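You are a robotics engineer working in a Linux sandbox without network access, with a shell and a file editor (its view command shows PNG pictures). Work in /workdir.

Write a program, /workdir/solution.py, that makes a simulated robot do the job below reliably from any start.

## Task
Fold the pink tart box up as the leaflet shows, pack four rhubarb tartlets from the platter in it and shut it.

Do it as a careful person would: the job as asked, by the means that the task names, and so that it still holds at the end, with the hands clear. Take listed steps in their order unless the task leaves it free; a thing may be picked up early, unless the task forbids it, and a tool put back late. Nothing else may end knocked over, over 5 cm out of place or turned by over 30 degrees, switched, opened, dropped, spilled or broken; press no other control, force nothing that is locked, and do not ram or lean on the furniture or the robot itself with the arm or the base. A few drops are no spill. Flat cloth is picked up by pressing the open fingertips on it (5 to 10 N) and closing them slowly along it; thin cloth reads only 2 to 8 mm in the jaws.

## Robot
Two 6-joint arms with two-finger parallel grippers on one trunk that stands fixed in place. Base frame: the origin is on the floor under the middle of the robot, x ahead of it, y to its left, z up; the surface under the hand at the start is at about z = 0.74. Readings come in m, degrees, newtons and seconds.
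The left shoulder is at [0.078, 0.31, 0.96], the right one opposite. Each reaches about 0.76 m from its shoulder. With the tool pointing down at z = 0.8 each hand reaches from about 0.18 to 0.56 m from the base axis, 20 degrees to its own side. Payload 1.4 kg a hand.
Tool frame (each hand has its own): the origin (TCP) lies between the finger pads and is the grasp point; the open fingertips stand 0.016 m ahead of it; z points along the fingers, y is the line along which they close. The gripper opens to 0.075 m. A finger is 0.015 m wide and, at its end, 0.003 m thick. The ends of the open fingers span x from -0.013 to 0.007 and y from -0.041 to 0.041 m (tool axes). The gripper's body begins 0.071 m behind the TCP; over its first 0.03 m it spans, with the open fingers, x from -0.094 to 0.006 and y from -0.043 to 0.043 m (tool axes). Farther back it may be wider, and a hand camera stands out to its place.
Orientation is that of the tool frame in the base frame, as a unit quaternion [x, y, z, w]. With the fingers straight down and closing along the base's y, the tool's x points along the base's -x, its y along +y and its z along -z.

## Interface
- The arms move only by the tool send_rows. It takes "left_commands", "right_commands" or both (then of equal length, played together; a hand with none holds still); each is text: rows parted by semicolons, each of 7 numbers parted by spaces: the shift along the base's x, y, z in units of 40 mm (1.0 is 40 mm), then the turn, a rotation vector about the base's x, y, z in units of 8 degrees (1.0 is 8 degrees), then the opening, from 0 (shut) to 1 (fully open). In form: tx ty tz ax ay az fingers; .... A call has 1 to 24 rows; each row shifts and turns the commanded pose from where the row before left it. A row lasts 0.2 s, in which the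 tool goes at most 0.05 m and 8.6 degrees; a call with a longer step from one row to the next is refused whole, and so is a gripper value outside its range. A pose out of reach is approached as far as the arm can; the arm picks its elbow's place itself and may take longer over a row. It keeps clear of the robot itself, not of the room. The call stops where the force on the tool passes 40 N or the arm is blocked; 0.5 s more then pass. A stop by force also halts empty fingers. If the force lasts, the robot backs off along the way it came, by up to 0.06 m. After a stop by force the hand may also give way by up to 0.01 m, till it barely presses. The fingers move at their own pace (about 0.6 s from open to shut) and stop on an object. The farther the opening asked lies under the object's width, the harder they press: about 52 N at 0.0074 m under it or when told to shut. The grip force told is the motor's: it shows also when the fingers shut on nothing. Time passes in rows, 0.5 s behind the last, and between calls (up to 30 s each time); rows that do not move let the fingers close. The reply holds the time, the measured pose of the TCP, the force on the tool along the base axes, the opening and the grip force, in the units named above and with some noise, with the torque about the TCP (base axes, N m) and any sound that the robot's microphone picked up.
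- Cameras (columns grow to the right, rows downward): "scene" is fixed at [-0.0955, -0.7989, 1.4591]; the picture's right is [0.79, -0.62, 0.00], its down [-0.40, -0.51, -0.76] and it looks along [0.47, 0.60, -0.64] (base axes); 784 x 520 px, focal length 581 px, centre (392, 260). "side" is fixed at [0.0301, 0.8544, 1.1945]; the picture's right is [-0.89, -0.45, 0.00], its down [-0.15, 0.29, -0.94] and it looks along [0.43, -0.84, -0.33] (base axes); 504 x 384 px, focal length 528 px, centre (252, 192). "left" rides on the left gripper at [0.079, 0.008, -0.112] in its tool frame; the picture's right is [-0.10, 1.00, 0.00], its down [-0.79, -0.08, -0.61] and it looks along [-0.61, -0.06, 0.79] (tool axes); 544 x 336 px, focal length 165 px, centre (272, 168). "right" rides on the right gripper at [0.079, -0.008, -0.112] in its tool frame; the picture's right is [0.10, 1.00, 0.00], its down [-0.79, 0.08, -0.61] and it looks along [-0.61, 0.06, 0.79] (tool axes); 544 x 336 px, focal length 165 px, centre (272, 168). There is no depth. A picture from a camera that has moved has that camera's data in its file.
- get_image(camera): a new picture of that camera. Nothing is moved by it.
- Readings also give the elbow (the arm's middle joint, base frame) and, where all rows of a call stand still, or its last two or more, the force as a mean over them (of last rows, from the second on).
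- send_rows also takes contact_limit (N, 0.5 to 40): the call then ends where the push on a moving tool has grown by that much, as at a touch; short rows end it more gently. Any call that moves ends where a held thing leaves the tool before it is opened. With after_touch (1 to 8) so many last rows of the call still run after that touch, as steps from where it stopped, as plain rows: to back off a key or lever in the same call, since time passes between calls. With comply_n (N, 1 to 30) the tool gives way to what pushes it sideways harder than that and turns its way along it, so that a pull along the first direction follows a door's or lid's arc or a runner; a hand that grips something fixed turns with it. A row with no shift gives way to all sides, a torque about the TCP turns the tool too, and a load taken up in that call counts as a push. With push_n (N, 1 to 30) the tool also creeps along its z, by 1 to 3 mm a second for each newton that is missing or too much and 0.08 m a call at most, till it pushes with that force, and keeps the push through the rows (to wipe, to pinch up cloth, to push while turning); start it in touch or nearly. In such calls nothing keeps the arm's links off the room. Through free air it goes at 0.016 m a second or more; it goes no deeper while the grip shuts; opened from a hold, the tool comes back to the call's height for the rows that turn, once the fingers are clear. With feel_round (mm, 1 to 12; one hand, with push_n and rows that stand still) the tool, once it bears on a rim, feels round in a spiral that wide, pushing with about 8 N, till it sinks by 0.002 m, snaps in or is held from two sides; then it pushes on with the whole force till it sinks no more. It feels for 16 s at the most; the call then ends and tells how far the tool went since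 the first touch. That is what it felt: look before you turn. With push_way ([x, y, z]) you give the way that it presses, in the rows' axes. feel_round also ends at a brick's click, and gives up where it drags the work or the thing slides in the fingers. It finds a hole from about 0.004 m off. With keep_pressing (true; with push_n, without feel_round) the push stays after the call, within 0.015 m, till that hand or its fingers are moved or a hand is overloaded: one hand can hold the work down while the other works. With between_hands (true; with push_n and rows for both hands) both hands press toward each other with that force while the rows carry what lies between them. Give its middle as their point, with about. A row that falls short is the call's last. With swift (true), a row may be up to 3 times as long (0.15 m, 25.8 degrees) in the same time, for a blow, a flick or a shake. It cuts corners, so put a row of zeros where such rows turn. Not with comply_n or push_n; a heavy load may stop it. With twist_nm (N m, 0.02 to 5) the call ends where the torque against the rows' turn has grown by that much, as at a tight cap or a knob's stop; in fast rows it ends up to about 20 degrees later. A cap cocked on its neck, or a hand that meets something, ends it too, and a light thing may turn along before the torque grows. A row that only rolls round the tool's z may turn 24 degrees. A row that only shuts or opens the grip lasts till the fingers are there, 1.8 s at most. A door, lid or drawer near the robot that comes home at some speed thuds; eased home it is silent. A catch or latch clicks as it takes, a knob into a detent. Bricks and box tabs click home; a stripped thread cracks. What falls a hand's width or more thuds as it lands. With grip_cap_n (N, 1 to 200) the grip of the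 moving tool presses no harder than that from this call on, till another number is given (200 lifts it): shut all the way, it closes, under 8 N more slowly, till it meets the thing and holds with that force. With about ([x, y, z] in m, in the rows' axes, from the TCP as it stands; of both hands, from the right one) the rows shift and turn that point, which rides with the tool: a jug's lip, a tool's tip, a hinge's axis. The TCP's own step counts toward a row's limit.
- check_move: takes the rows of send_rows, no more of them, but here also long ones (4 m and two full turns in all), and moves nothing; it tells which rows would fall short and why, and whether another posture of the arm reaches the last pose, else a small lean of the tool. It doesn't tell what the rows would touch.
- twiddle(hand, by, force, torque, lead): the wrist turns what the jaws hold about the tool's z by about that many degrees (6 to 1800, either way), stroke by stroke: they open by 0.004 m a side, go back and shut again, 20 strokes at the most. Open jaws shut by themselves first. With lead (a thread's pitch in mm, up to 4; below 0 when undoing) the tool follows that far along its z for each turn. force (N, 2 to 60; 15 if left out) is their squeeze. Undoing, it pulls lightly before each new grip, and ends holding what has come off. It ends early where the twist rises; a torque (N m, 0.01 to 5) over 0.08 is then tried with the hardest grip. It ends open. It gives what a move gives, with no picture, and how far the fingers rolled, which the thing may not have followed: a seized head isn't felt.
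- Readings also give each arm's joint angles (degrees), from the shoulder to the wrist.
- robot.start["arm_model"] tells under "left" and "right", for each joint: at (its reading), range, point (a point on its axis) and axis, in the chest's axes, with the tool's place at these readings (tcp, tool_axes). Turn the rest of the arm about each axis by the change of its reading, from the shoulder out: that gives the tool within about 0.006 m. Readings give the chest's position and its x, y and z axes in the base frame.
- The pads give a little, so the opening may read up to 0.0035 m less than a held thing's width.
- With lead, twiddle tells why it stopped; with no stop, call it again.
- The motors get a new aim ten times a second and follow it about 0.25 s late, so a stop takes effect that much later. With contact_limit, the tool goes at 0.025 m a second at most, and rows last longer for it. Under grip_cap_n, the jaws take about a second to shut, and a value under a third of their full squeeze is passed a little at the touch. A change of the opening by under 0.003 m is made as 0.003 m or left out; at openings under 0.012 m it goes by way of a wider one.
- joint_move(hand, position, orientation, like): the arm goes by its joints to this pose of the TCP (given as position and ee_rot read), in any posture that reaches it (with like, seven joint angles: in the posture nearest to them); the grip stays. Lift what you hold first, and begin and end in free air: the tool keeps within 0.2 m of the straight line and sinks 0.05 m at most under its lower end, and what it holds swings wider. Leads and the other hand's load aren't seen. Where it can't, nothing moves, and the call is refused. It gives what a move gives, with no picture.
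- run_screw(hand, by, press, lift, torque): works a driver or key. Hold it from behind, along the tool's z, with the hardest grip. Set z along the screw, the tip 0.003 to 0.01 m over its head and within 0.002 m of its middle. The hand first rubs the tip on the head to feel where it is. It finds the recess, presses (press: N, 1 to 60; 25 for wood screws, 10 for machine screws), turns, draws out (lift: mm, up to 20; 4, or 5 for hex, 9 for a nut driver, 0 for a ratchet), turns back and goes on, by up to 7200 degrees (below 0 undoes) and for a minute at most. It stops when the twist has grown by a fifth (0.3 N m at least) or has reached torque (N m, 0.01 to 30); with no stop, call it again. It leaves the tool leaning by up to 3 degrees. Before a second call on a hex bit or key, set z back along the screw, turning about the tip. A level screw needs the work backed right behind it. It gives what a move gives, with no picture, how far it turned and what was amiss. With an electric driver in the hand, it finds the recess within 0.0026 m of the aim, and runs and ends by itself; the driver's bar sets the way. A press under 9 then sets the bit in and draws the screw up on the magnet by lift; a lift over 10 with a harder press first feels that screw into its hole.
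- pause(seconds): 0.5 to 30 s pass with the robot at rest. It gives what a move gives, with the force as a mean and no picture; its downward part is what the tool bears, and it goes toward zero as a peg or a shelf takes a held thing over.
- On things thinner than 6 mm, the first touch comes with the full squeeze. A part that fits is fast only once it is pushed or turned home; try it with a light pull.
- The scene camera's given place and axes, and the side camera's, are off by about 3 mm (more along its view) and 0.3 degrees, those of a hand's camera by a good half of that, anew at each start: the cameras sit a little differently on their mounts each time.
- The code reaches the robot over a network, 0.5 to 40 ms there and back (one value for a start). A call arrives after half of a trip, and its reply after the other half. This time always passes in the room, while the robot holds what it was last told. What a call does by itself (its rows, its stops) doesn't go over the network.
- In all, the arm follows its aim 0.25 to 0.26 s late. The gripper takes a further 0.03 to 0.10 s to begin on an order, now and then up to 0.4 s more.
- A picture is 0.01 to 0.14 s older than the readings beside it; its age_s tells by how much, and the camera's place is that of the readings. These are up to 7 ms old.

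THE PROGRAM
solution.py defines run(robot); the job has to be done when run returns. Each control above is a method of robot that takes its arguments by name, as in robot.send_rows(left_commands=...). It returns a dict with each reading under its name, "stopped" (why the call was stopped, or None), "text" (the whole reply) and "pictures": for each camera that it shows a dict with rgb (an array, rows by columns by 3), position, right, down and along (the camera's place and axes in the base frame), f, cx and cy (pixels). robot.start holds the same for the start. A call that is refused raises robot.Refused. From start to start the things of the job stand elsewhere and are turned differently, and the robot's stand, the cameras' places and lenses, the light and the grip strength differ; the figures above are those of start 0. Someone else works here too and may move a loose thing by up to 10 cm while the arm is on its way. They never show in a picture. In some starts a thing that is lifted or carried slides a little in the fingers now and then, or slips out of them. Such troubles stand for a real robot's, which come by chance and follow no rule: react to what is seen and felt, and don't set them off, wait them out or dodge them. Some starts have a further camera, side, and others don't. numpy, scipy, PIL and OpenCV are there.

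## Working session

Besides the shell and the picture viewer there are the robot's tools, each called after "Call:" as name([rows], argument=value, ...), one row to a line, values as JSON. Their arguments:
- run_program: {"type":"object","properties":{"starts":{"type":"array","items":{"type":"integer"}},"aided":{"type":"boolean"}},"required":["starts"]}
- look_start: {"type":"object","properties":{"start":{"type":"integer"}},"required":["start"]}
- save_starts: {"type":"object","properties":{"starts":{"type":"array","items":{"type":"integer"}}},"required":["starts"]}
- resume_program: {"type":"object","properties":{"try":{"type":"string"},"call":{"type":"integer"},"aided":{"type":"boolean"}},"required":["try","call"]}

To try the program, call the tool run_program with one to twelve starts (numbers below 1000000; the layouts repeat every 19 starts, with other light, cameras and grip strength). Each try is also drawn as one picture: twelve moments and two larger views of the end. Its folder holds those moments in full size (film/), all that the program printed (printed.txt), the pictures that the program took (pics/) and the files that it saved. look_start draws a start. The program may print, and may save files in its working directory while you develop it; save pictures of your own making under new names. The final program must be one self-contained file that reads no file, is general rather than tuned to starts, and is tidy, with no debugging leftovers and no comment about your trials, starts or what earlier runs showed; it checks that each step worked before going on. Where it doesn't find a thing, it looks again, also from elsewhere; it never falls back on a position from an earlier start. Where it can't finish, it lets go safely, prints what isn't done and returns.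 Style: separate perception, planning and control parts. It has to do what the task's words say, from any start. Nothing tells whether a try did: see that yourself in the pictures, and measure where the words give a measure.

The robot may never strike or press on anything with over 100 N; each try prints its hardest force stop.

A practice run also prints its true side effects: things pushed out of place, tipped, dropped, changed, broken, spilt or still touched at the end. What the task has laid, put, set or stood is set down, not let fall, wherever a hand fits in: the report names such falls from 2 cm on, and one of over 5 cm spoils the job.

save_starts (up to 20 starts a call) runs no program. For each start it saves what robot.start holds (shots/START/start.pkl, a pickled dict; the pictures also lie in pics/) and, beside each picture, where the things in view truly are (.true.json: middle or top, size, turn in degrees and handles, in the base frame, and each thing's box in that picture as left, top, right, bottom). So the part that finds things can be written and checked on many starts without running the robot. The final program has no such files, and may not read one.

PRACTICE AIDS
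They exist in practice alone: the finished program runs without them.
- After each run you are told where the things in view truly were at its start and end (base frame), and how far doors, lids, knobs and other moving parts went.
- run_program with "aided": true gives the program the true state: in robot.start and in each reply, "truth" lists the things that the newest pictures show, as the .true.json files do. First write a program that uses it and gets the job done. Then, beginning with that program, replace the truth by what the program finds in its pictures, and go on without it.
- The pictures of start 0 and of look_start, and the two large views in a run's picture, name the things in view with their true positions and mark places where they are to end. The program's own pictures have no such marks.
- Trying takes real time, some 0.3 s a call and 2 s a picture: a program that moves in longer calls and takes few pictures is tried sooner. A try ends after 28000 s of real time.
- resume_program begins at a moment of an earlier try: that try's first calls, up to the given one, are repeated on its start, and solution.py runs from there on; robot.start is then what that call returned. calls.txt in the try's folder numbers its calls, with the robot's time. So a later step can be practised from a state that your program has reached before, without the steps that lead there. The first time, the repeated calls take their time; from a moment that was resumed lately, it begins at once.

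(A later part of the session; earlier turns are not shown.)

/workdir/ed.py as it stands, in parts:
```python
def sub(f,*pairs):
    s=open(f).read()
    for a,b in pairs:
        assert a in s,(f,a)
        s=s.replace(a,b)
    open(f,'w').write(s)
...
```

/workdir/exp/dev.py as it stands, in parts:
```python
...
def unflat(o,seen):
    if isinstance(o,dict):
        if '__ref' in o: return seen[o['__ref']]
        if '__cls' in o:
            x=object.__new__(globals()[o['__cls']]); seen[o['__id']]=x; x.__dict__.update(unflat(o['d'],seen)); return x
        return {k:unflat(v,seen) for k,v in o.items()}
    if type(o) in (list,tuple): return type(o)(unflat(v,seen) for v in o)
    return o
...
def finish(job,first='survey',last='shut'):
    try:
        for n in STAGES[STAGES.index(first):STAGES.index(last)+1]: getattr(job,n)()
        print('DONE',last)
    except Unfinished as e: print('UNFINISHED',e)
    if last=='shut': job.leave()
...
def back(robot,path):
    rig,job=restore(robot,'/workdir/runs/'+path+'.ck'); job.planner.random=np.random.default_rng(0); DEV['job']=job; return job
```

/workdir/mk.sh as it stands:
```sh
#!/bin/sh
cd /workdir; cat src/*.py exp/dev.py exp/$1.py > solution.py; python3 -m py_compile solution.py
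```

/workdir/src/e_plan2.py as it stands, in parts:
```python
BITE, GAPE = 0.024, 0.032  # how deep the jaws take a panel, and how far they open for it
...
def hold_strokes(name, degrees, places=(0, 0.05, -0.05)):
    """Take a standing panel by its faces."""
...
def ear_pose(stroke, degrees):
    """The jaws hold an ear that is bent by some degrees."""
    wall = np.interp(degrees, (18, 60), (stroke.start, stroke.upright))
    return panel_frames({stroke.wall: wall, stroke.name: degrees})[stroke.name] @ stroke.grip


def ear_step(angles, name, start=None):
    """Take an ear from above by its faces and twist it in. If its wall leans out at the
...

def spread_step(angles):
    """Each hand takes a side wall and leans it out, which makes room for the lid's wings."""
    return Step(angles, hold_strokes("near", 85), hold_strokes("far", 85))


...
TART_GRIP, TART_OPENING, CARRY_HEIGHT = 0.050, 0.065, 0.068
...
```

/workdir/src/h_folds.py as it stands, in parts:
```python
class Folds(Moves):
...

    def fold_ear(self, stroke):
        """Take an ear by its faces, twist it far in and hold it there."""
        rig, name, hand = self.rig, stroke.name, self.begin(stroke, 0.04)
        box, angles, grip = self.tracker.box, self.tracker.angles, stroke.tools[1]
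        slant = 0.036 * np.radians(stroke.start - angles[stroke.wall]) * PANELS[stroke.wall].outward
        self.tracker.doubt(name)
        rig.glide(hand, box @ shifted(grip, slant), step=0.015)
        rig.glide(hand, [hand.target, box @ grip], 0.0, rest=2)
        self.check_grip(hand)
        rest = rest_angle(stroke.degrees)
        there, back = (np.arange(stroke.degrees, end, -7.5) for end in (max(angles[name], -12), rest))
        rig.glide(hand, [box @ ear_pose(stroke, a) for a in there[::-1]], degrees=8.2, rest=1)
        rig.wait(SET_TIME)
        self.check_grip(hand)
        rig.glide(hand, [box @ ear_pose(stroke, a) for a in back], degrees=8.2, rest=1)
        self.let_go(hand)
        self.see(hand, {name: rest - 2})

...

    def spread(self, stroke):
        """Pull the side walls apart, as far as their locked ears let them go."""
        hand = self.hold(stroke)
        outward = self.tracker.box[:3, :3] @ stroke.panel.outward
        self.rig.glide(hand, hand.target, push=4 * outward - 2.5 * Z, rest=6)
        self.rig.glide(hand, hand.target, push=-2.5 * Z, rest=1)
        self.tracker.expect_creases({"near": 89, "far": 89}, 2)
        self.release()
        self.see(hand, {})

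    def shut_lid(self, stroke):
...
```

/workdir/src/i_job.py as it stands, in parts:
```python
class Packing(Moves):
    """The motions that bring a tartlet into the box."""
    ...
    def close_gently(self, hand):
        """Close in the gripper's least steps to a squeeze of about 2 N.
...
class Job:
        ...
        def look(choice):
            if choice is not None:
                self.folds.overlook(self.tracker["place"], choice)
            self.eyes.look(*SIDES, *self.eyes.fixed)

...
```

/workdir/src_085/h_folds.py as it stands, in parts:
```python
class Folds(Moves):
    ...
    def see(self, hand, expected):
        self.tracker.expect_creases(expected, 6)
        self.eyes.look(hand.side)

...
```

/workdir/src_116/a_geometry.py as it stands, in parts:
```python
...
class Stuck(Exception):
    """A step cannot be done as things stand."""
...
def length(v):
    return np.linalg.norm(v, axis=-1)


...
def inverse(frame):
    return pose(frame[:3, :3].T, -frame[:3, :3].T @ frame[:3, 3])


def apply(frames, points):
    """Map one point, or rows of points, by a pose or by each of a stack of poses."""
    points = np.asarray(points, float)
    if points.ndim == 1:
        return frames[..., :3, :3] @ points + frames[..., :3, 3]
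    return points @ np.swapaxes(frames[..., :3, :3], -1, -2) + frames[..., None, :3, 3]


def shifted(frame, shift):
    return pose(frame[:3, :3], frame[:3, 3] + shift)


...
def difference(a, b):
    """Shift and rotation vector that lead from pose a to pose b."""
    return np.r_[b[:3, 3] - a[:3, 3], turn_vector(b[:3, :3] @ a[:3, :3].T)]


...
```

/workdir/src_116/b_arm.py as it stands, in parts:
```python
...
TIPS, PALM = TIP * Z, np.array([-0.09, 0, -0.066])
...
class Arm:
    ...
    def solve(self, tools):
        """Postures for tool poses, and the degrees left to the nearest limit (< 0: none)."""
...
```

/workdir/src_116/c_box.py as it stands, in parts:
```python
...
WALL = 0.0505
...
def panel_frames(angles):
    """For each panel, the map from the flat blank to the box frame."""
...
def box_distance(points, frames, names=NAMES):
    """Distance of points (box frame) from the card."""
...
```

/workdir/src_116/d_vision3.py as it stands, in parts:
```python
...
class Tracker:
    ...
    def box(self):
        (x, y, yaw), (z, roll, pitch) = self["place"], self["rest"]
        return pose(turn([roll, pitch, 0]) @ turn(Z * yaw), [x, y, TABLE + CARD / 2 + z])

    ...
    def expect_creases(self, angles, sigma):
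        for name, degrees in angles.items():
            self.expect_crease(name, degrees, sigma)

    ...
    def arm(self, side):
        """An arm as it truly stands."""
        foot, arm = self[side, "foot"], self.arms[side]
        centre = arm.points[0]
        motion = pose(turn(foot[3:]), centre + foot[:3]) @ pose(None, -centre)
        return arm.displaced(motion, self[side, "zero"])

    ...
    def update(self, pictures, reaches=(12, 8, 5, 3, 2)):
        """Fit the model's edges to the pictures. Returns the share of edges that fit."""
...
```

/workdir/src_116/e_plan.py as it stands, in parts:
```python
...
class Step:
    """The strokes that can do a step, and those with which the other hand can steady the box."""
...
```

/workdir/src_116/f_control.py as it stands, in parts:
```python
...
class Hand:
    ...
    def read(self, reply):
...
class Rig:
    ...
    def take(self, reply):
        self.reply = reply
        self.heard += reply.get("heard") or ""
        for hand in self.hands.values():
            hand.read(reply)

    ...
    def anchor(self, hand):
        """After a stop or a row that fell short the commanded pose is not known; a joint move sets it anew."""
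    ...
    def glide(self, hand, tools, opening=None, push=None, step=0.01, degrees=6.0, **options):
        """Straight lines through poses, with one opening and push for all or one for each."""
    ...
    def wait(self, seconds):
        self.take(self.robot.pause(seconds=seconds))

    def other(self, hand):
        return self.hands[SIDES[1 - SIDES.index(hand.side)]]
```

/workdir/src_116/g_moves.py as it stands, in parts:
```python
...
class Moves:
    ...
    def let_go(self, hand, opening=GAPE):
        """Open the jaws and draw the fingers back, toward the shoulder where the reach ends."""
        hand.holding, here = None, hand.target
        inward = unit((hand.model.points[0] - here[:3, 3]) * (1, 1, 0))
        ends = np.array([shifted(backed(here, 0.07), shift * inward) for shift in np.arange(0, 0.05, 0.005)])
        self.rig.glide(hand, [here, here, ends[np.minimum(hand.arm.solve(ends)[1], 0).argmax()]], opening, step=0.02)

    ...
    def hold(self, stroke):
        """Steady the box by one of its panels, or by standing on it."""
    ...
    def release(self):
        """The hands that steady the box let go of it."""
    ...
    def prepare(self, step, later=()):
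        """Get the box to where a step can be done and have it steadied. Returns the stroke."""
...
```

```bash
cd /workdir && grep -B1 -E "^[0-9]+ (let_go|release|let_off|travel|pack|push_lid|tuck|lift_back|fold_ear|lift_fron|roll_in|seat) .*FAIL" runs/09[3-9]*/trace.txt runs/1[01]*/trace.txt | grep -v "118_start250\|^--" | cut -c1-190 | head -60; ls -d runs/09[3-9]*/trace.txt runs/1[01]*/trace.txt | wc -l
```

```text
runs/095_start205/trace.txt-   ! 229 left hand out of reach, approa row 1 (row 1: the arm can't take that pose from this posture; short by 0.0 m and 3.0 degrees)
runs/095_start205/trace.txt:229 lift_fron l 0,149,42 d0,0,0 w32.0 F0,1,0 g0 b0,-3,-1 in=51 FAIL
runs/095_start206/trace.txt-   ! 193 left hand out of reach, approa row 3 (row 3: the arm would meet the other arm; short by 0.026 m and 1.0 degrees)
runs/095_start206/trace.txt:193 let_go l 47,82,36 d0,0,0 w31.8 F0,-1,0 g0 b5,-1,0 FF=92 F=76 FAIL
runs/107_start206/trace.txt-   ! 266 stopped row 2 (left hand): the arm was blocked; the commanded pose is now the measured one
runs/107_start206/trace.txt:267 roll_in l 43,76,12 d0,1,0 w8.5 F1,-1,0 g58 b4,-8,-2 in=123 top=56 FAIL
runs/107_start206/trace.txt-   ! 451 stopped row 10 (left hand): the arm was blocked; the commanded pose is now the measured one
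runs/107_start206/trace.txt:451 pack l 38,-38,67 d0,0,0 w65.1 F0,0,0 g0 b1,-2,0 FAIL
runs/118_start241/trace.txt-   ! 604 right hand out of reach, appro row 23 (row 23: the arm would meet the other arm; short by 0.011 m and 2.0 degrees)
runs/118_start241/trace.txt:604 travel r -72,-10,97 d0,0,0 w32.0 F0,-1,0 g0 b3,-5,0 FAIL
runs/118_start241/trace.txt-   ! 605 left hand out of reach, approa row 1 (row 1: the arm would meet the other arm; short by 0.017 m and 3.0 degrees)
runs/118_start241/trace.txt:605 release l 85,38,22 d0,0,0 w32.0 F-1,1,1 g0 b3,-5,0 FAIL
runs/118_start243/trace.txt-   ! 241 left hand out of reach, approa row 1 (row 1: the arm can't take that pose from this posture; short by 0.0 m and 3.0 degrees)
runs/118_start243/trace.txt:241 lift_fron l 10,150,43 d0,0,0 w31.9 F0,0,-1 g0 b1,-3,0 FAIL
runs/118_start244/trace.txt-   ! 284 stopped row 2 (left hand): the arm was blocked; the commanded pose is now the measured one
runs/118_start244/trace.txt:285 roll_in l 44,77,12 d0,1,0 w8.5 F1,-1,-1 g58 b8,-8,-3 in=123 top=57 NF=90 FAIL
runs/118_start251/trace.txt-   ! 522 right hand out of reach, appro row 22 (row 22: the arm would meet the other arm; short by 0.019 m and 5.0 degrees)
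runs/118_start251/trace.txt:522 travel r -72,-26,103 d0,0,0 w31.9 F-2,-1,-1 g0 b-3,2,0 FAIL
54
```

```bash
cd /workdir && for s in 247 249; do echo "--- $s"; awk '/CK leaned/{f=1} f{print; n++} n>62{exit}' runs/118_start$s/trace.txt | cut -c1-150; done
```

```text
--- 247
=> CK leaned 598 1077
== 598 hold stop l0.1 381,-177,11
599 travel r -141,-201,221 d-1,2,-1 w31.9 F0,0,-2 g0 b3,-5,0 
600 travel l -48,162,69 d-3,1,-4 w0.0 F1,-1,-1 g40 b3,-5,0 
601 LOOK le 81 e5,-4,0 top88-4 lid-1+4 
602 hold l -44,98,34 d1,1,1 w0.0 F-1,2,1 g39 b4,-5,0 
== 602 shut_lid grip r0.2 380,-178,11
603 travel r -102,-275,107 d0,1,-2 w0.0 F0,0,1 g40 b4,-5,0 
604 LOOK ri 72 e4,-5,0 top88-4 NW87+6 
606 push_lid r -3,-50,98 d23,-19,8 w0.0 F0,-4,5 g40 b4,2,1 lid=40 bk=91 
608 push_lid r -59,-271,63 d-3,6,-6 w0.0 F0,2,1 g40 b4,2,1 lid=18 bk=43 
=> 608 shut_lid grip r0.2 b4,2,1 lid=18 bk=43
=> PRINT 608 shutting the lid: something is in the way of the lid
610 let_go r -112,-271,108 d-1,1,-1 w31.9 F1,0,-3 g0 b4,2,1 
612 let_go l -50,156,67 d-2,-1,-1 w31.9 F1,-2,-2 g0 b3,-2,2 
616 LOOK leriscsi 88 e4,-2,0 top88-4 NW86+4 
617 travel l 31,584,220 d0,-3,-1 w31.9 F0,0,-2 g0 b3,-3,0 
619 travel r 9,-6,161 d2,0,1 w75.0 F0,0,0 g0 b3,-3,0 
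623 LOOK leriscsi 86 e4,-2,0 top88-4 
== 623 hold far l0.4 381,-176,13
624 travel r -147,-199,228 d1,0,6 w75.0 F1,0,1 g0 b4,-3,0 
625 travel l 97,62,88 d3,-2,4 w31.9 F-2,2,0 g0 b4,-3,0 
626 LOOK le 83 e3,-2,0 top88-4 
627 seize l 86,36,36 d0,3,3 w31.9 F-4,4,0 g0 b3,-3,0 
628 seize l 87,35,35 d1,3,3 w2.2 F-3,3,0 g52 b1,-4,0 tilt3 
629 hold l 88,34,35 d-1,1,3 w2.2 F-5,5,2 g52 b2,-4,0 tilt3 
== 629 hold near r0.0 382,-176,13
630 travel r -95,0,85 d-1,0,-1 w32.2 F0,-1,2 g0 b3,-4,0 tilt3 
631 LOOK ri 81 e5,-5,1 N92+5 top88-4 
632 seize r -82,0,26 d-2,0,0 w32.2 F0,0,1 g0 b4,-6,1 tilt3 
633 seize r -86,-1,22 d-5,-1,-4 w2.8 F3,1,0 g51 b3,-7,1 tilt2 N=88 top=80 in=99 
634 hold r -93,-3,22 d-4,-3,-4 w2.8 F6,3,-3 g52 b-4,-8,1 tilt2 top=79 in=100 
635 spread r -98,-2,22 d-9,-2,-4 w2.8 F7,3,-2 g52 b-8,-9,0 tilt2 top=77 in=102 
636 spread r -96,-3,22 d-8,-3,-4 w2.8 F4,1,-2 g52 b-8,-10,0 tilt2 
637 release l 89,63,71 d-5,1,-13 w32.5 F3,-2,0 g0 b-6,-9,0 
638 release r -95,0,86 d-1,0,0 w32.2 F0,-1,-2 g0 b-6,-9,0 bk=40 
641 LOOK riscsi 83 e3,-3,0 top77+8 in102-10 
== 641 hold stop l0.1 374,-181,12
643 travel r -137,-198,218 d0,0,-4 w32.2 F-2,1,-1 g0 b3,-4,0 
644 travel l -45,164,69 d0,3,-4 w0.0 F1,-2,-1 g36 b3,-4,0 
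645 LOOK le 81 e2,-6,-1 top77+8 in102-10 F88+5 
646 hold l -45,97,33 d0,1,0 w0.0 F-2,2,0 g36 b1,-6,-1 
== 646 shut_lid grip r0.1 375,-178,13
647 travel r -109,-228,167 d-1,0,-2 w0.0 F-1,1,2 g39 b1,-6,-1 
648 LOOK ri 81 e5,-6,0 top77+8 NW86+4 F88+5 
650 push_lid r -29,-27,90 d-3,3,0 w0.0 F-2,0,2 g39 b5,-8,1 lid=64 bk=90 
651 release l -47,157,72 d-2,-2,-1 w0.0 F2,-2,-2 g36 b5,-8,1 
== 651 tuck front l0.0 372,-178,12
652 travel l 2,83,151 d2,1,3 w75.0 F-3,3,-1 g0 b5,-8,1 
653 LOOK le 80 e6,-2,0 NW87+4 top77+8 
654 tuck l 1,79,88 d1,0,0 w75.0 F2,-3,1 g0 b5,-4,0 lid=69 
655 let_go r -61,-47,148 d-2,1,0 w0.0 F0,1,-2 g39 b5,-4,0 
== 655 hold stop r0.1 372,-182,13
656 travel r -3,-163,70 d-3,2,-3 w0.0 F-2,1,0 g39 b5,-4,0 
657 LOOK ri 86 e4,-4,0 top77+8 
658 hold r 3,-101,36 d2,-1,3 w0.0 F2,-1,-1 g38 b3,-5,0 
659 tuck l 1,80,99 d1,-2,2 w75.0 F-3,4,0 g0 b3,-5,0 
660 tuck l 1,74,100 d1,2,3 w56.3 F2,0,1 g0 b3,-5,0 
661 tuck l -3,68,84 d-3,0,-9 w50.4 F4,-2,0 g0 b3,-5,0 flap=65 bk=89 lid=75 
662 tuck l -2,63,83 d-2,0,-8 w43.7 F3,-1,0 g0 b3,-5,0 flap=80 bk=86 NB=89 FB=89 lid=78 
663 tuck l -3,59,82 d-3,0,-6 w38.1 F2,0,0 g0 b4,-7,0 flap=94 
664 tuck l -3,62,70 d-3,0,-6 w35.3 F0,0,1 g1 b4,-7,0 lid=82 
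665 tuck l -2,63,62 d-2,-2,-2 w33.6 F-3,3,0 g0 b4,-8,0 flap=91 lid=86 
--- 249
=> CK leaned 544 1056
== 544 hold stop l0.2 394,-165,13
545 travel r -164,-204,221 d0,2,-1 w32.4 F0,1,-1 g0 b3,-1,0 
546 travel l -44,161,73 d1,-1,0 w0.0 F2,-3,0 g38 b3,-1,0 
547 LOOK le 90 e-1,-1,0 top89-4 
548 hold l -44,99,36 d1,1,3 w0.0 F-2,2,1 g38 b-1,-2,0 
== 548 shut_lid grip r0.1 398,-165,13
549 travel r -109,-267,106 d-1,3,-3 w0.0 F0,0,1 g35 b-1,-2,0 
550 LOOK ri 86 e3,-5,1 top89-4 NW87+4 
   T 552 rhub 441,-187,755 tilt 0
   T 552 rhub 375,-206,755 tilt 0
   T 552 rhub 425,-111,755 tilt 0
552 push_lid r -2,-51,102 d24,-20,11 w0.0 F-1,-4,6 g35 b4,4,3 lid=40 bk=91 NB=92 
554 push_lid r -56,-268,79 d0,2,-1 w0.0 F-1,1,1 g36 b5,3,3 lid=18 bk=43 
=> 554 shut_lid grip r0.1 b5,3,3 lid=18 bk=43 NB=92
=> PRINT 554 shutting the lid: something is in the way of the lid
   T 556 rhub 449,-197,755 tilt 0
   T 556 rhub 383,-218,755 tilt 0
   T 556 rhub 432,-122,755 tilt 0
   T 556 rhub 364,-146,755 tilt 0
556 let_go l -56,122,96 d1,-2,-1 w32.0 F1,-2,-1 g0 b9,-9,4 
560 LOOK leriscsi 91 e3,0,0 top89-4 
561 travel l 42,585,221 d0,1,0 w32.0 F1,0,-1 g0 b3,-1,0 
563 travel r 5,-5,159 d-2,1,-2 w74.8 F0,0,0 g0 b3,-1,0 
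567 LOOK leriscsi 93 e3,0,0 top89-4 
== 567 hold far l0.4 402,-169,16
568 travel r -181,-191,222 d1,0,0 w74.8 F2,-1,2 g0 b3,-1,0 
569 travel l 93,64,89 d-1,0,5 w32.0 F-3,3,-1 g0 b3,-1,0 
570 LOOK le 87 e2,1,0 top89-4 
571 seize l 85,33,38 d1,1,6 w32.0 F-4,4,0 g0 b2,1,0 
572 seize l 87,32,39 d2,-1,6 w2.2 F-4,4,0 g51 b2,1,0 tilt2 F=89 top=88 
573 hold l 89,30,38 d0,-3,5 w2.2 F-6,4,2 g51 b3,0,0 tilt2 
== 573 hold near r0.0 403,-170,16
575 travel r -95,-2,84 d-1,-2,-2 w32.4 F0,0,1 g0 b3,-1,0 tilt2 
576 LOOK ri 82 e4,-2,0 N92+4 top88-4 
577 seize r -83,-2,25 d-2,-2,-1 w32.4 F0,0,2 g0 b3,-3,0 tilt2 
578 seize r -86,-2,21 d-5,-2,-6 w2.8 F3,0,0 g51 b3,-4,0 N=88 top=82 in=97 
579 hold r -92,-2,20 d-3,-2,-6 w2.8 F7,2,-2 g51 b-3,-4,0 
580 spread r -97,-1,20 d-9,-1,-6 w2.6 F7,3,-1 g51 b-7,-5,-1 top=78 in=100 
581 spread r -96,-1,20 d-7,-1,-6 w2.6 F6,2,-2 g51 b-7,-5,-1 
582 release l 93,61,76 d0,-1,-8 w32.5 F4,-4,0 g0 b-10,-4,0 bk=42 
583 release r -96,1,86 d-2,1,0 w32.2 F0,0,-2 g0 b-10,-4,-1 
586 LOOK riscsi 90 e3,0,0 top78+6 in101-8 
== 586 hold stop l0.2 392,-175,15
588 travel r -167,-189,220 d1,2,-2 w32.2 F-3,2,-2 g0 b3,-1,0 
589 travel l -46,164,72 d-1,3,-1 w0.0 F2,-2,0 g39 b3,-1,0 
590 LOOK le 88 e4,2,0 top78+6 in101-8 
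591 hold l -44,98,35 d1,1,2 w0.0 F-3,2,1 g40 b4,1,1 
== 591 shut_lid grip r0.1 391,-177,15
592 travel r -111,-225,166 d-3,3,-3 w0.0 F0,0,1 g38 b4,1,1 
593 LOOK ri 82 e6,-4,1 top78+6 in101-8 NW87+4 
595 push_lid r -28,-28,91 d-2,3,1 w0.0 F-3,1,1 g38 b5,-5,1 lid=65 bk=90 
596 release l -44,156,73 d1,0,-1 w0.0 F0,-2,-2 g39 b5,-5,1 
== 596 tuck front l0.0 389,-171,15
597 travel l 0,80,153 d0,-2,4 w75.0 F-2,3,0 g0 b5,-5,1 
598 LOOK le 79 e4,2,0 NW87+4 top78+6 in101-8 
599 tuck l 1,79,92 d1,0,4 w75.0 F1,-2,1 g0 b5,0,0 lid=68 
600 let_go r -61,-46,148 d-1,1,1 w0.0 F0,1,-1 g38 b5,0,0 
== 600 hold stop r0.1 391,-177,16
601 travel r -3,-164,71 d-3,1,-2 w0.0 F-2,2,0 g38 b5,0,0 
602 LOOK ri 86 e3,-1,0 top78+6 in101-8 
603 hold r -1,-99,32 d-1,1,-1 w0.0 F3,-2,-1 g38 b2,-2,0 
604 tuck l 1,79,100 d1,-2,3 w75.0 F-3,4,0 g0 b2,-2,0 
```

```bash
cd /workdir && cat > /tmp/p.py <<'EOF'
from ed import sub
sub('src/e_plan2.py',('''def spread_step(angles):
    """Each hand takes a side wall and leans it out, which makes room for the lid's wings."""
    return Step(angles, hold_strokes("near", 85), hold_strokes("far", 85))
''','''def ease_step(angles, wall):
    """Take a side wall and lean it out, which makes room for the lid's wing."""
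    return Step(angles, hold_strokes(wall, 86))
'''))
sub('src/h_folds.py',('''    def spread(self, stroke):
        """Pull the side walls apart, as far as their locked ears let them go."""
        hand = self.hold(stroke)
        outward = self.tracker.box[:3, :3] @ stroke.panel.outward
        self.rig.glide(hand, hand.target, push=4 * outward - 2.5 * Z, rest=6)
        self.rig.glide(hand, hand.target, push=-2.5 * Z, rest=1)
        self.tracker.expect_creases({"near": 89, "far": 89}, 2)
        self.release()
        self.see(hand, {})
''','''    def ease_wall(self, stroke):
        """Stand a side wall that leans in upright, against no more than the weight of the box."""
        hand, self.jammed = self.hold(stroke), False
        self.rig.wait(1)
        self.release()
        self.see(hand, {stroke.name: 89})
'''),
('''        rig.glide(hand, [box @ ear_pose(stroke, a) for a in there[::-1]], degrees=8.2, rest=1)
''','''        self.twist(hand, [box @ ear_pose(stroke, a) for a in there[::-1]])
'''),
('''    def fold_ear(self, stroke):
''','''    def twist(self, hand, tools):
        """Turn a held ear through some poses. One that catches on the way pries the jaws open."""
        rig = self.rig
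        before = hand.width + rig.other(hand).width
        for part in np.array_split(tools, [min(6, len(tools) // 2)]):
            rig.glide(hand, part, degrees=8.2, rest=1)
'''),
)
EOF
sed -n 1,20p ed.py; grep -h -E "^[0-9]+ fold_ear .* g[0-9]{2} " runs/1[01]*/trace.txt | awk '{print $6}' | sort | uniq -c | sort -k2.2n | head -30;  grep -h -E "^[0-9]+ hold .* g[0-9]{2} " runs/1[01]*/trace.txt | awk '{print $6}' | sort | uniq -c | sort -k2.2n | head -30
```

```text
def sub(f,*pairs):
    s=open(f).read()
    for a,b in pairs:
        assert a in s,(f,a)
        s=s.replace(a,b)
    open(f,'w').write(s)
def between(f,a,b,new):
    s=open(f).read(); i=s.index(a); j=s.index(b,i) if b else len(s)
    open(f,'w').write(s[:i]+new+s[j:])
      1 w0.0
      1 w17.2
      1 w2.4
     12 w2.3
     26 w1.9
     85 w2.2
    132 w2.0
    142 w2.1
      1 w2.6
      1 w3.1
      2 w2.7
      2 w2.8
      2 w2.9
      2 w3.2
      4 w2.4
      8 w1.9
     15 w2.3
     39 w2.2
     43 w2.1
     47 w2.0
     63 w0.0
```

```bash
cd /workdir && python3 - <<'EOF'
s=open('/tmp/p.py').read()
a=s.index("        rig = self.rig\n        before = hand.width"); b=s.index("'''),\n)\n",a)
s=s[:a]+'''        rig, holder = self.rig, self.rig.other(hand)
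        before = hand.width + holder.width
        rig.glide(hand, tools[:6], degrees=8.2, rest=1)
        if hand.width + holder.width > before + 0.003:
            rig.glide(hand, tools[4::-1], degrees=8.2, rest=1)
            raise Stuck("the ear has caught on the card")
        rig.glide(hand, tools[6:], degrees=8.2, rest=1)

    def fold_ear(self, stroke):
'''+s[b:]
s+='''
sub('src/g_moves.py',("""        if hand.adrift:
            self.rig.anchor(hand)
        end, margin""","""        if hand.adrift:
            self.rig.anchor(hand)
            if self.at_card(hand):
                self.let_go(hand, max(hand.width, GAPE))
        end, margin"""),
("""    def travel(self""",\'\'\'    def at_card(self, hand):
        """Whether a hand's fingertips are down between the walls or close by a panel."""
        tips = apply(inverse(self.tracker.box) @ hand.pose, TIPS)
        return min(tips[2] - WALL, box_distance(tips, panel_frames(self.tracker.angles))) < 0.02

    def travel(self\'\'\'),
("""        rig, to_box, frames = self.rig, inverse(self.tracker.box), panel_frames(self.tracker.angles)
        for hand in sorted(rig.hands.values(), key=lambda hand: bool(hand.holding)):
            tips = apply(to_box @ hand.pose, TIPS)
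            if hand.holding or min(tips[2] - WALL, box_distance(tips, frames)) < 0.02:
""","""        rig = self.rig
        for hand in sorted(rig.hands.values(), key=lambda hand: bool(hand.holding)):
            if hand.holding or self.at_card(hand):
"""))
sub('src/i_job.py',("""        folds, planner = self.folds, self.planner

        def action():
            if folds.jammed:
                folds.jammed = False
                folds.spread(folds.prepare(spread_step(self.angles)))
""","""        folds, planner, walls = self.folds, self.planner, itertools.cycle(("near", "far"))

        def action():
            if folds.jammed:
                folds.ease_wall(folds.prepare(ease_step(self.angles, next(walls))))
"""),
("""    def pack(self, tartlet, spot, pick, place):""",\'\'\'    def set_down(self, hand, above, down):
        self.rig.glide(hand, [above, shifted(down, -0.002 * Z)], step=0.01, rest=1)
        self.rig.glide(hand, [hand.target] * 2 + [above], TART_OPENING, step=0.015)

    def pack(self, tartlet, spot, pick, place):\'\'\'),
("""        self.close_gently(hand)
""","""        self.close_gently(hand)
        way_back = tracker.box @ pick.tools[0], hand.pose
"""),
("""        above, down = tracker.box @ place.tools
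        rig.glide(hand, [above, shifted(down, -0.002 * Z)], step=0.01, rest=1)
        rig.glide(hand, [hand.target] * 2 + [above], TART_OPENING, step=0.015)
""","""        if hand.arm.solve(tracker.box @ place.tools)[1].min() < -8:
            self.set_down(hand, *way_back)
            raise Stuck("the place in the box is out of reach")
        self.set_down(hand, *tracker.box @ place.tools)
"""))
'''
open('/tmp/p.py','w').write(s)
EOF
PYTHONPATH=. python3 /tmp/p.py && diff -r src_116 src; grep "CK" runs/118_start250/trace.txt runs/118_start247/trace.txt runs/118_start249/trace.txt | grep -v "survey"; ls runs/118_start250/p018* runs/118_start250/p019*; cat fake.py
```

```text
diff -r src_116/e_plan2.py src/e_plan2.py
277a278,282
> def ease_step(angles, wall):
>     """Take a side wall and lean it out, which makes room for the lid's wing."""
>     return Step(angles, hold_strokes(wall, 86))
> 
> 
diff -r src_116/g_moves.py src/g_moves.py
10a11,15
>     def at_card(self, hand):
>         """Whether a hand's fingertips are down between the walls or close by a panel."""
>         tips = apply(inverse(self.tracker.box) @ hand.pose, TIPS)
>         return min(tips[2] - WALL, box_distance(tips, panel_frames(self.tracker.angles))) < 0.02
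> 
15a21,22
>             if self.at_card(hand):
>                 self.let_go(hand, max(hand.width, GAPE))
213c220
<         rig, to_box, frames = self.rig, inverse(self.tracker.box), panel_frames(self.tracker.angles)
---
>         rig = self.rig
215,216c222
<             tips = apply(to_box @ hand.pose, TIPS)
<             if hand.holding or min(tips[2] - WALL, box_distance(tips, frames)) < 0.02:
---
>             if hand.holding or self.at_card(hand):
diff -r src_116/h_folds.py src/h_folds.py
2a3
>     jammed = False
57a59,68
>     def twist(self, hand, tools):
>         """Turn a held ear through some poses. One that catches on the way pries the jaws open."""
>         rig, holder = self.rig, self.rig.other(hand)
>         before = hand.width + holder.width
>         rig.glide(hand, tools[:6], degrees=8.2, rest=1)
>         if hand.width + holder.width > before + 0.003:
>             rig.glide(hand, tools[4::-1], degrees=8.2, rest=1)
>             raise Stuck("the ear has caught on the card")
>         rig.glide(hand, tools[6:], degrees=8.2, rest=1)
> 
69c80
<         rig.glide(hand, [box @ ear_pose(stroke, a) for a in there[::-1]], degrees=8.2, rest=1)
---
>         self.twist(hand, [box @ ear_pose(stroke, a) for a in there[::-1]])
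174a186
>             self.jammed = True
185a198,204
> 
>     def ease_wall(self, stroke):
>         """Stand a side wall that leans in upright, against no more than the weight of the box."""
>         hand, self.jammed = self.hold(stroke), False
>         self.rig.wait(1)
>         self.release()
>         self.see(hand, {stroke.name: 89})
diff -r src_116/i_job.py src/i_job.py
47a48,51
>     def set_down(self, hand, above, down):
>         self.rig.glide(hand, [above, shifted(down, -0.002 * Z)], step=0.01, rest=1)
>         self.rig.glide(hand, [hand.target] * 2 + [above], TART_OPENING, step=0.015)
> 
54a59
>         way_back = tracker.box @ pick.tools[0], hand.pose
61,63c66,69
<         above, down = tracker.box @ place.tools
<         rig.glide(hand, [above, shifted(down, -0.002 * Z)], step=0.01, rest=1)
<         rig.glide(hand, [hand.target] * 2 + [above], TART_OPENING, step=0.015)
---
>         if hand.arm.solve(tracker.box @ place.tools)[1].min() < -8:
>             self.set_down(hand, *way_back)
>             raise Stuck("the place in the box is out of reach")
>         self.set_down(hand, *tracker.box @ place.tools)
214c220
<                          lambda: folds.flatten(folds.prepare(flatten_step(self.angles, name, 168))))
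---
>                          lambda: folds.flatten(folds.prepare(flatten_step(self.angles, name, 172))))
280,282c286,296
<         folds = self.folds
<         self.achieve("shutting the lid", lambda: slope_of("lid", self.angles) > 172,
<                      lambda: folds.shut_lid(folds.prepare(lid_step(self.angles), [tuck_step(self.angles)])))
---
>         folds, planner, walls = self.folds, self.planner, itertools.cycle(("near", "far"))
> 
>         def action():
>             if folds.jammed:
>                 folds.ease_wall(folds.prepare(ease_step(self.angles, next(walls))))
>             push, tuck = lid_step(self.angles), tuck_step(self.angles)
>             if not planner.choose(tuck, self.tracker.box):
>                 folds.move_box(planner.best_place([push, tuck]))
>             folds.shut_lid(folds.prepare(push, [tuck]))
> 
>         self.achieve("shutting the lid", lambda: slope_of("lid", self.angles) > 172, action)
runs/118_start250/trace.txt:=> CK fold_sides 126 214
runs/118_start250/trace.txt:=> CK leaned 242 519
runs/118_start247/trace.txt:=> CK fold_sides 131 252
runs/118_start247/trace.txt:=> CK fold_ears 207 402
runs/118_start247/trace.txt:=> CK fold_front 293 564
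runs/118_start247/trace.txt:=> CK fold_lid 424 781
runs/118_start247/trace.txt:=> CK fold_back 467 883
runs/118_start247/trace.txt:=> CK pack 580 1050
runs/118_start247/trace.txt:=> CK leaned 598 1077
runs/118_start247/trace.txt:=> CK shut 678 1232
runs/118_start249/trace.txt:=> CK fold_sides 112 222
runs/118_start249/trace.txt:=> CK fold_ears 189 399
runs/118_start249/trace.txt:=> CK fold_front 266 547
runs/118_start249/trace.txt:=> CK fold_lid 394 782
runs/118_start249/trace.txt:=> CK fold_back 431 873
runs/118_start249/trace.txt:=> CK pack 527 1032
runs/118_start249/trace.txt:=> CK leaned 544 1056
runs/118_start249/trace.txt:=> CK shut 623 1207
runs/118_start250/p0182_right.pk
runs/118_start250/p0183_scene.pk
runs/118_start250/p0184_side.pk
runs/118_start250/p0188_left.pk
runs/118_start250/p0193_right.pk
# dry run of solution.py on an ideal robot, to catch plain errors
import sys,pickle,numpy as np,os,time,json,glob,shutil
os.environ['OMP_NUM_THREADS']='1'
S=sys.argv[1] if len(sys.argv)>1 else 16
shutil.rmtree(f'/tmp/fk/{S}',ignore_errors=True); os.makedirs(f'/tmp/fk/{S}'); os.chdir(f'/tmp/fk/{S}')
G={}; exec(compile(open('/workdir/solution.py').read(),'/workdir/solution.py','exec'),G)
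st=pickle.load(open(f'/workdir/shots/{S}/start.pkl','rb'))
T={tuple(t['centre'][:2]) for f in glob.glob(f'/workdir/shots/{S}/pics/*.true.json') for t in json.load(open(f))['things'] if t['name']=='rhubarb tartlet'}
T=np.array([[*t,.748] for t in T])
def send(self,hand,aims,opening=None,**o):
    hand.aim=aims[-1]; hand.motors=aims[-1]-np.where(hand.lead>0,*hand.friction)*hand.lead; hand.direction=hand.lead.copy(); hand.squeeze=50
    hand.cap=o.get('grip_cap_n',getattr(hand,'cap',200))
    if opening is not None: hand.opening=float(np.ravel(opening)[-1]); hand.width=max(hand.opening,.048 if hand.cap==3 else .003)
    self.robot.n+=1; self.robot.t+=.2*len(aims)+.5
    return True
_a=G['Hand'].aims; G['Hand'].aims=lambda s,p,*f:_a(s,p)
G['Rig'].send=send; G['Rig'].relax=lambda s,h:0; G['Rig'].wait=lambda s,t:setattr(s.robot,'t',s.robot.t+t)
E=G['Eyes']; E.look=lambda s,*a,**k:s.tracker.expect_creases({n:None for n in G['NAMES']},1); E.tartlets_near=lambda s,n,t:np.array([t]); G['Folds'].seat=lambda s,h,k:(s.let_off(s.rig.other(h)),2)[1]
def survey(job):
    rig,eyes,tr=job.rig,job.eyes,job.tracker
    ps=[rig.picture(n,st['pictures'][n]) for n in ('left','right','scene')]
    eyes.find_blank(ps); [eyes.calibrate(p) for p in ps[:2]]
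    for h in rig.hands.values(): h.goal=h.q
    job.table.platter=T[:,:2]; job.table.survey(eyes.views(list(map(rig.masked,ps))),tr['place'])
    for h in rig.hands.values():
        job.folds.park(h); n=len(job.folds.lookouts(tr['place'],[h.side]))
        if n<4: G['print']('lookouts',h.side,n)
def stock(job):
    n=len(job.folds.lookouts(job.tracker['place'])),len(job.folds.lookouts(T.mean(0)))
    if min(n)<4: G['print']('lookouts',n)
    job.loose=sorted(T,key=lambda t:-t[0])[len(job.packed):]
G['Job'].survey=survey; G['Job'].take_stock=stock; G['ck']=lambda *a:0
class Rb:
    start=st
    class Refused(Exception): pass
    def get_image(s,camera): return {'pictures':st['pictures']}
    def pause(s,seconds): return st
t=time.time(); G['run'](Rb()); L=open('trace.txt').read()
print('S',S,'cpu',round(time.time()-t),'sim',round(G['DEV']['job'].rig.robot.t),'moves',L.count('move_box')//2)
```

```bash
cd /workdir && cat > exp/e42.py <<'EOF'
def run(robot):
    t=robot.start['time_s']
    if t>900:
        job=back(robot,'118_start247/leaned' if abs(t-1077)<5 else '118_start249/leaned'); job.folds.jammed=False
        finish(job,'shut'); return
    job=back(robot,'118_start250/fold_sides'); rig=job.rig; rig.robot.n=193
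    name,pic,joints,widths,truth,tr=pickle.load(open('/workdir/runs/118_start250/p0193_right.pk','rb'))
    rig.take(robot.start)
    job.tracker.__dict__.update(unflat(tr,{}).__dict__)
    for s,h in rig.hands.items():
        h.direction=joints[s][1]; h.opening=0.0 if s=='left' else .04; rig.anchor(h)
    job.eyes.look('right')
    L=rig.hands['left']
    L.holding=min((s for s in ear_step(job.angles,'near front ear').holders if s.side=='left'),key=lambda s:length(difference(job.tracker.box@s.tools[1],L.pose)*(1,1,1,.1,.1,.1)))
    rig.glide(L,L.target,push=-2.5*Z)
    _pack=Packing.pack; n=[0]
    def pk(m,tartlet,spot,pick,place):
        n[0]+=1
        if n[0]==2:
            place=copy.copy(place); place.tools=np.array([place.tools[0],shifted(place.tools[1],(0.9,0,0))])
        return _pack(m,tartlet,spot,pick,place)
    Packing.pack=pk
    finish(job,'fold_ears')
EOF
./mk.sh e40 && python3 fake.py 3 | tail -5; ./mk.sh e42
```

```text
DONE shut
S 3 cpu 56 sim 767 moves 6
```

Call:
resume_program(try="118_start250", call=193, aided=true)

```text
start 250: the program ran to its end; ended at 1146 s after 446 calls; force stops 0; side effects: none; picture: runs/119_start250/film.png
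truly, at the start (base frame, m): pink tart box middle [0.439, -0.09, 0.741], turned 162.0 degrees; rhubarb tartlet middle [0.54, 0.211, 0.76], turned 65.0 degrees; pink tart box inside top [0.438, -0.092, 0.743], turned 162.0 degrees; rhubarb tartlet middle [0.668, 0.212, 0.76], turned -46.0 degrees; rhubarb tartlet middle [0.6, 0.147, 0.76], turned 28.0 degrees; rhubarb tartlet middle [0.608, 0.276, 0.76], turned -9.0 degrees; pink tart box right side middle [0.332, -0.056, 0.741], turned to -0.0 degrees (shut 90.0, open 0.0); pink tart box right back ear middle [0.297, -0.167, 0.741], turned to 0.0 degrees (shut 90.0, open 0.0); pink tart box back wall middle [0.403, -0.201, 0.741], turned to -0.0 degrees (shut 90.0, open 0.0); pink tart box right front ear middle [0.368, 0.056, 0.741], turned to -0.0 degrees (shut 90.0, open 0.0); pink tart box front wall middle [0.474, 0.021, 0.741], turned to -0.0 degrees (shut 90.0, open 0.0); pink tart box right lid wing middle [0.271, -0.28, 0.741], turned to 0.0 degrees (shut 90.0, open 0.0); pink tart box inner wall middle [0.491, 0.075, 0.741], turned to -0.0 degrees (shut 90.0, open 0.0); pink tart box wall top middle [0.483, 0.048, 0.741], turned to -0.0 degrees (shut 90.0, open 0.0); pink tart box left side middle [0.545, -0.124, 0.741], turned to -0.0 degrees (shut 90.0, open 0.0); pink tart box lid middle [0.369, -0.307, 0.741], turned to -0.0 degrees (shut 90.0, open 0.0)
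truly, at the end (base frame, m): pink tart box middle [0.354, -0.155, 0.741], turned -169.0 degrees; pink tart box inside top [0.355, -0.157, 0.743], turned -169.0 degrees; pink tart box right back ear middle [0.313, -0.253, 0.767], turned to 89.5 degrees (shut 90.0, open 0.0); pink tart box back wall middle [0.372, -0.246, 0.767], turned to 87.6 degrees (shut 90.0, open 0.0); pink tart box right lid wing middle [0.275, -0.175, 0.769], turned to 92.4 degrees (shut 90.0, open 0.0); pink tart box right side middle [0.269, -0.172, 0.767], turned to 89.6 degrees (shut 90.0, open 0.0); pink tart box lid middle [0.356, -0.162, 0.788], turned to 94.5 degrees (shut 90.0, open 0.0); pink tart box left side middle [0.439, -0.139, 0.767], turned to 89.6 degrees (shut 90.0, open 0.0); pink tart box wall top middle [0.338, -0.068, 0.791], turned to 91.3 degrees (shut 90.0, open 0.0); pink tart box lid flap middle [0.339, -0.077, 0.764], turned to 85.2 degrees (shut 90.0, open 0.0); pink tart box inner wall middle [0.338, -0.072, 0.767], turned to 87.9 degrees (shut 90.0, open 0.0); pink tart box front wall middle [0.337, -0.065, 0.767], turned to 89.4 degrees (shut 90.0, open 0.0); platter middle [0.604, 0.211, 0.744], turned 134.0 degrees
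truly, parts that move: pink tart box right side turns from 90 (shut) to 0 (open) degrees: -0 at the start, -0 to 134.7 on the way, 89.6 at the end; pink tart box right back ear turns from 90 (shut) to 0 (open) degrees: 0 at the start, -0.6 to 156.7 on the way, 89.5 at the end; pink tart box back wall turns from 90 (shut) to 0 (open) degrees: -0 at the start, -1.8 to 90.5 on the way, 87.6 at the end; pink tart box right front ear turns from 90 (shut) to 0 (open) degrees: -0 at the start, -3.2 to 150.9 on the way, 89.6 at the end; pink tart box front wall turns from 90 (shut) to 0 (open) degrees: -0 at the start, -4.4 to 90.6 on the way, 89.4 at the end; pink tart box right lid wing turns from 90 (shut) to 0 (open) degrees: 0 at the start, 0 to 159.3 on the way, 92.4 at the end; pink tart box inner wall turns from 90 (shut) to 0 (open) degrees: -0 at the start, -0.2 to 124.8 on the way, 87.9 at the end; pink tart box wall top turns from 90 (shut) to 0 (open) degrees: -0 at the start, -0 to 91.6 on the way, 91.3 at the end
folding the near front ear: the ear has caught on the card
packing tartlet 2: the place in the box is out of reach
DONE shut
```

Call:
resume_program(try="118_start247", call=598, aided=true)

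```text
start 247: the program ran to its end; ended at 1229 s after 75 calls; force stops 1, the hardest at 40 N; side effects: none; picture: runs/120_start247/film.png
truly, at the start (base frame, m): pink tart box middle [0.414, -0.271, 0.741], turned 175.0 degrees; rhubarb tartlet middle [0.417, 0.175, 0.76], turned -40.0 degrees; pink tart box inside top [0.414, -0.273, 0.743], turned 175.0 degrees; rhubarb tartlet middle [0.463, 0.093, 0.76], turned -114.0 degrees; rhubarb tartlet middle [0.386, 0.05, 0.76], turned -151.0 degrees; rhubarb tartlet middle [0.34, 0.132, 0.76], turned -77.0 degrees; gift crate middle [0.495, 0.47, 0.76], turned -90.0 degrees; pink tart box right side middle [0.303, -0.261, 0.741], turned to 0.0 degrees (shut 90.0, open 0.0); pink tart box right front ear middle [0.313, -0.144, 0.741], turned to -0.0 degrees (shut 90.0, open 0.0); pink tart box front wall middle [0.424, -0.155, 0.741], turned to -0.0 degrees (shut 90.0, open 0.0); pink tart box wall top middle [0.427, -0.126, 0.741], turned to -0.0 degrees (shut 90.0, open 0.0); pink tart box right back ear middle [0.293, -0.377, 0.741], turned to 0.0 degrees (shut 90.0, open 0.0); pink tart box inner wall middle [0.429, -0.098, 0.741], turned to 0.0 degrees (shut 90.0, open 0.0); pink tart box back wall middle [0.404, -0.387, 0.741], turned to -0.0 degrees (shut 90.0, open 0.0); pink tart box left side middle [0.525, -0.281, 0.741], turned to 0.0 degrees (shut 90.0, open 0.0); pink tart box left front ear middle [0.535, -0.164, 0.741], turned to -0.0 degrees (shut 90.0, open 0.0)
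truly, at the end (base frame, m): pink tart box middle [0.38, -0.181, 0.741], turned -165.0 degrees; pink tart box inside top [0.38, -0.182, 0.743], turned -165.0 degrees; pink tart box right back ear middle [0.346, -0.281, 0.767], turned to 89.6 degrees (shut 90.0, open 0.0); pink tart box back wall middle [0.404, -0.27, 0.767], turned to 87.6 degrees (shut 90.0, open 0.0); pink tart box right lid wing middle [0.301, -0.206, 0.769], turned to 87.9 degrees (shut 90.0, open 0.0); pink tart box right side middle [0.296, -0.203, 0.767], turned to 89.6 degrees (shut 90.0, open 0.0); pink tart box lid middle [0.382, -0.187, 0.788], turned to 94.5 degrees (shut 90.0, open 0.0); gift crate middle [0.495, 0.47, 0.76], turned -90.0 degrees; pink tart box left lid wing middle [0.459, -0.164, 0.769], turned to 94.3 degrees (shut 90.0, open 0.0); pink tart box wall top middle [0.357, -0.095, 0.792], turned to 88.2 degrees (shut 90.0, open 0.0); pink tart box left side middle [0.464, -0.159, 0.767], turned to 89.9 degrees (shut 90.0, open 0.0); pink tart box lid flap middle [0.36, -0.103, 0.764], turned to 85.2 degrees (shut 90.0, open 0.0); pink tart box inner wall middle [0.358, -0.099, 0.767], turned to 91.0 degrees (shut 90.0, open 0.0); pink tart box front wall middle [0.357, -0.092, 0.767], turned to 89.4 degrees (shut 90.0, open 0.0); platter middle [0.402, 0.112, 0.744], turned 29.0 degrees
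truly, parts that move: pink tart box right side turns from 90 (shut) to 0 (open) degrees: 0 at the start, 0 to 133.8 on the way, 89.6 at the end; pink tart box right front ear turns from 90 (shut) to 0 (open) degrees: -0 at the start, -1.5 to 157.7 on the way, 89.6 at the end; pink tart box front wall turns from 90 (shut) to 0 (open) degrees: -0 at the start, -0.6 to 91 on the way, 89.4 at the end; pink tart box wall top turns from 90 (shut) to 0 (open) degrees: -0 at the start, -1 to 89 on the way, 88.2 at the end; pink tart box right back ear turns from 90 (shut) to 0 (open) degrees: 0 at the start, 0 to 157.9 on the way, 89.6 at the end; pink tart box inner wall turns from 90 (shut) to 0 (open) degrees: 0 at the start, -0.1 to 135.4 on the way, 91 at the end; pink tart box back wall turns from 90 (shut) to 0 (open) degrees: -0 at the start, -1.8 to 90.6 on the way, 87.6 at the end; pink tart box left side turns from 90 (shut) to 0 (open) degrees: 0 at the start, 0 to 131 on the way, 89.9 at the end
shutting the lid: something is in the way of the lid
DONE shut
```

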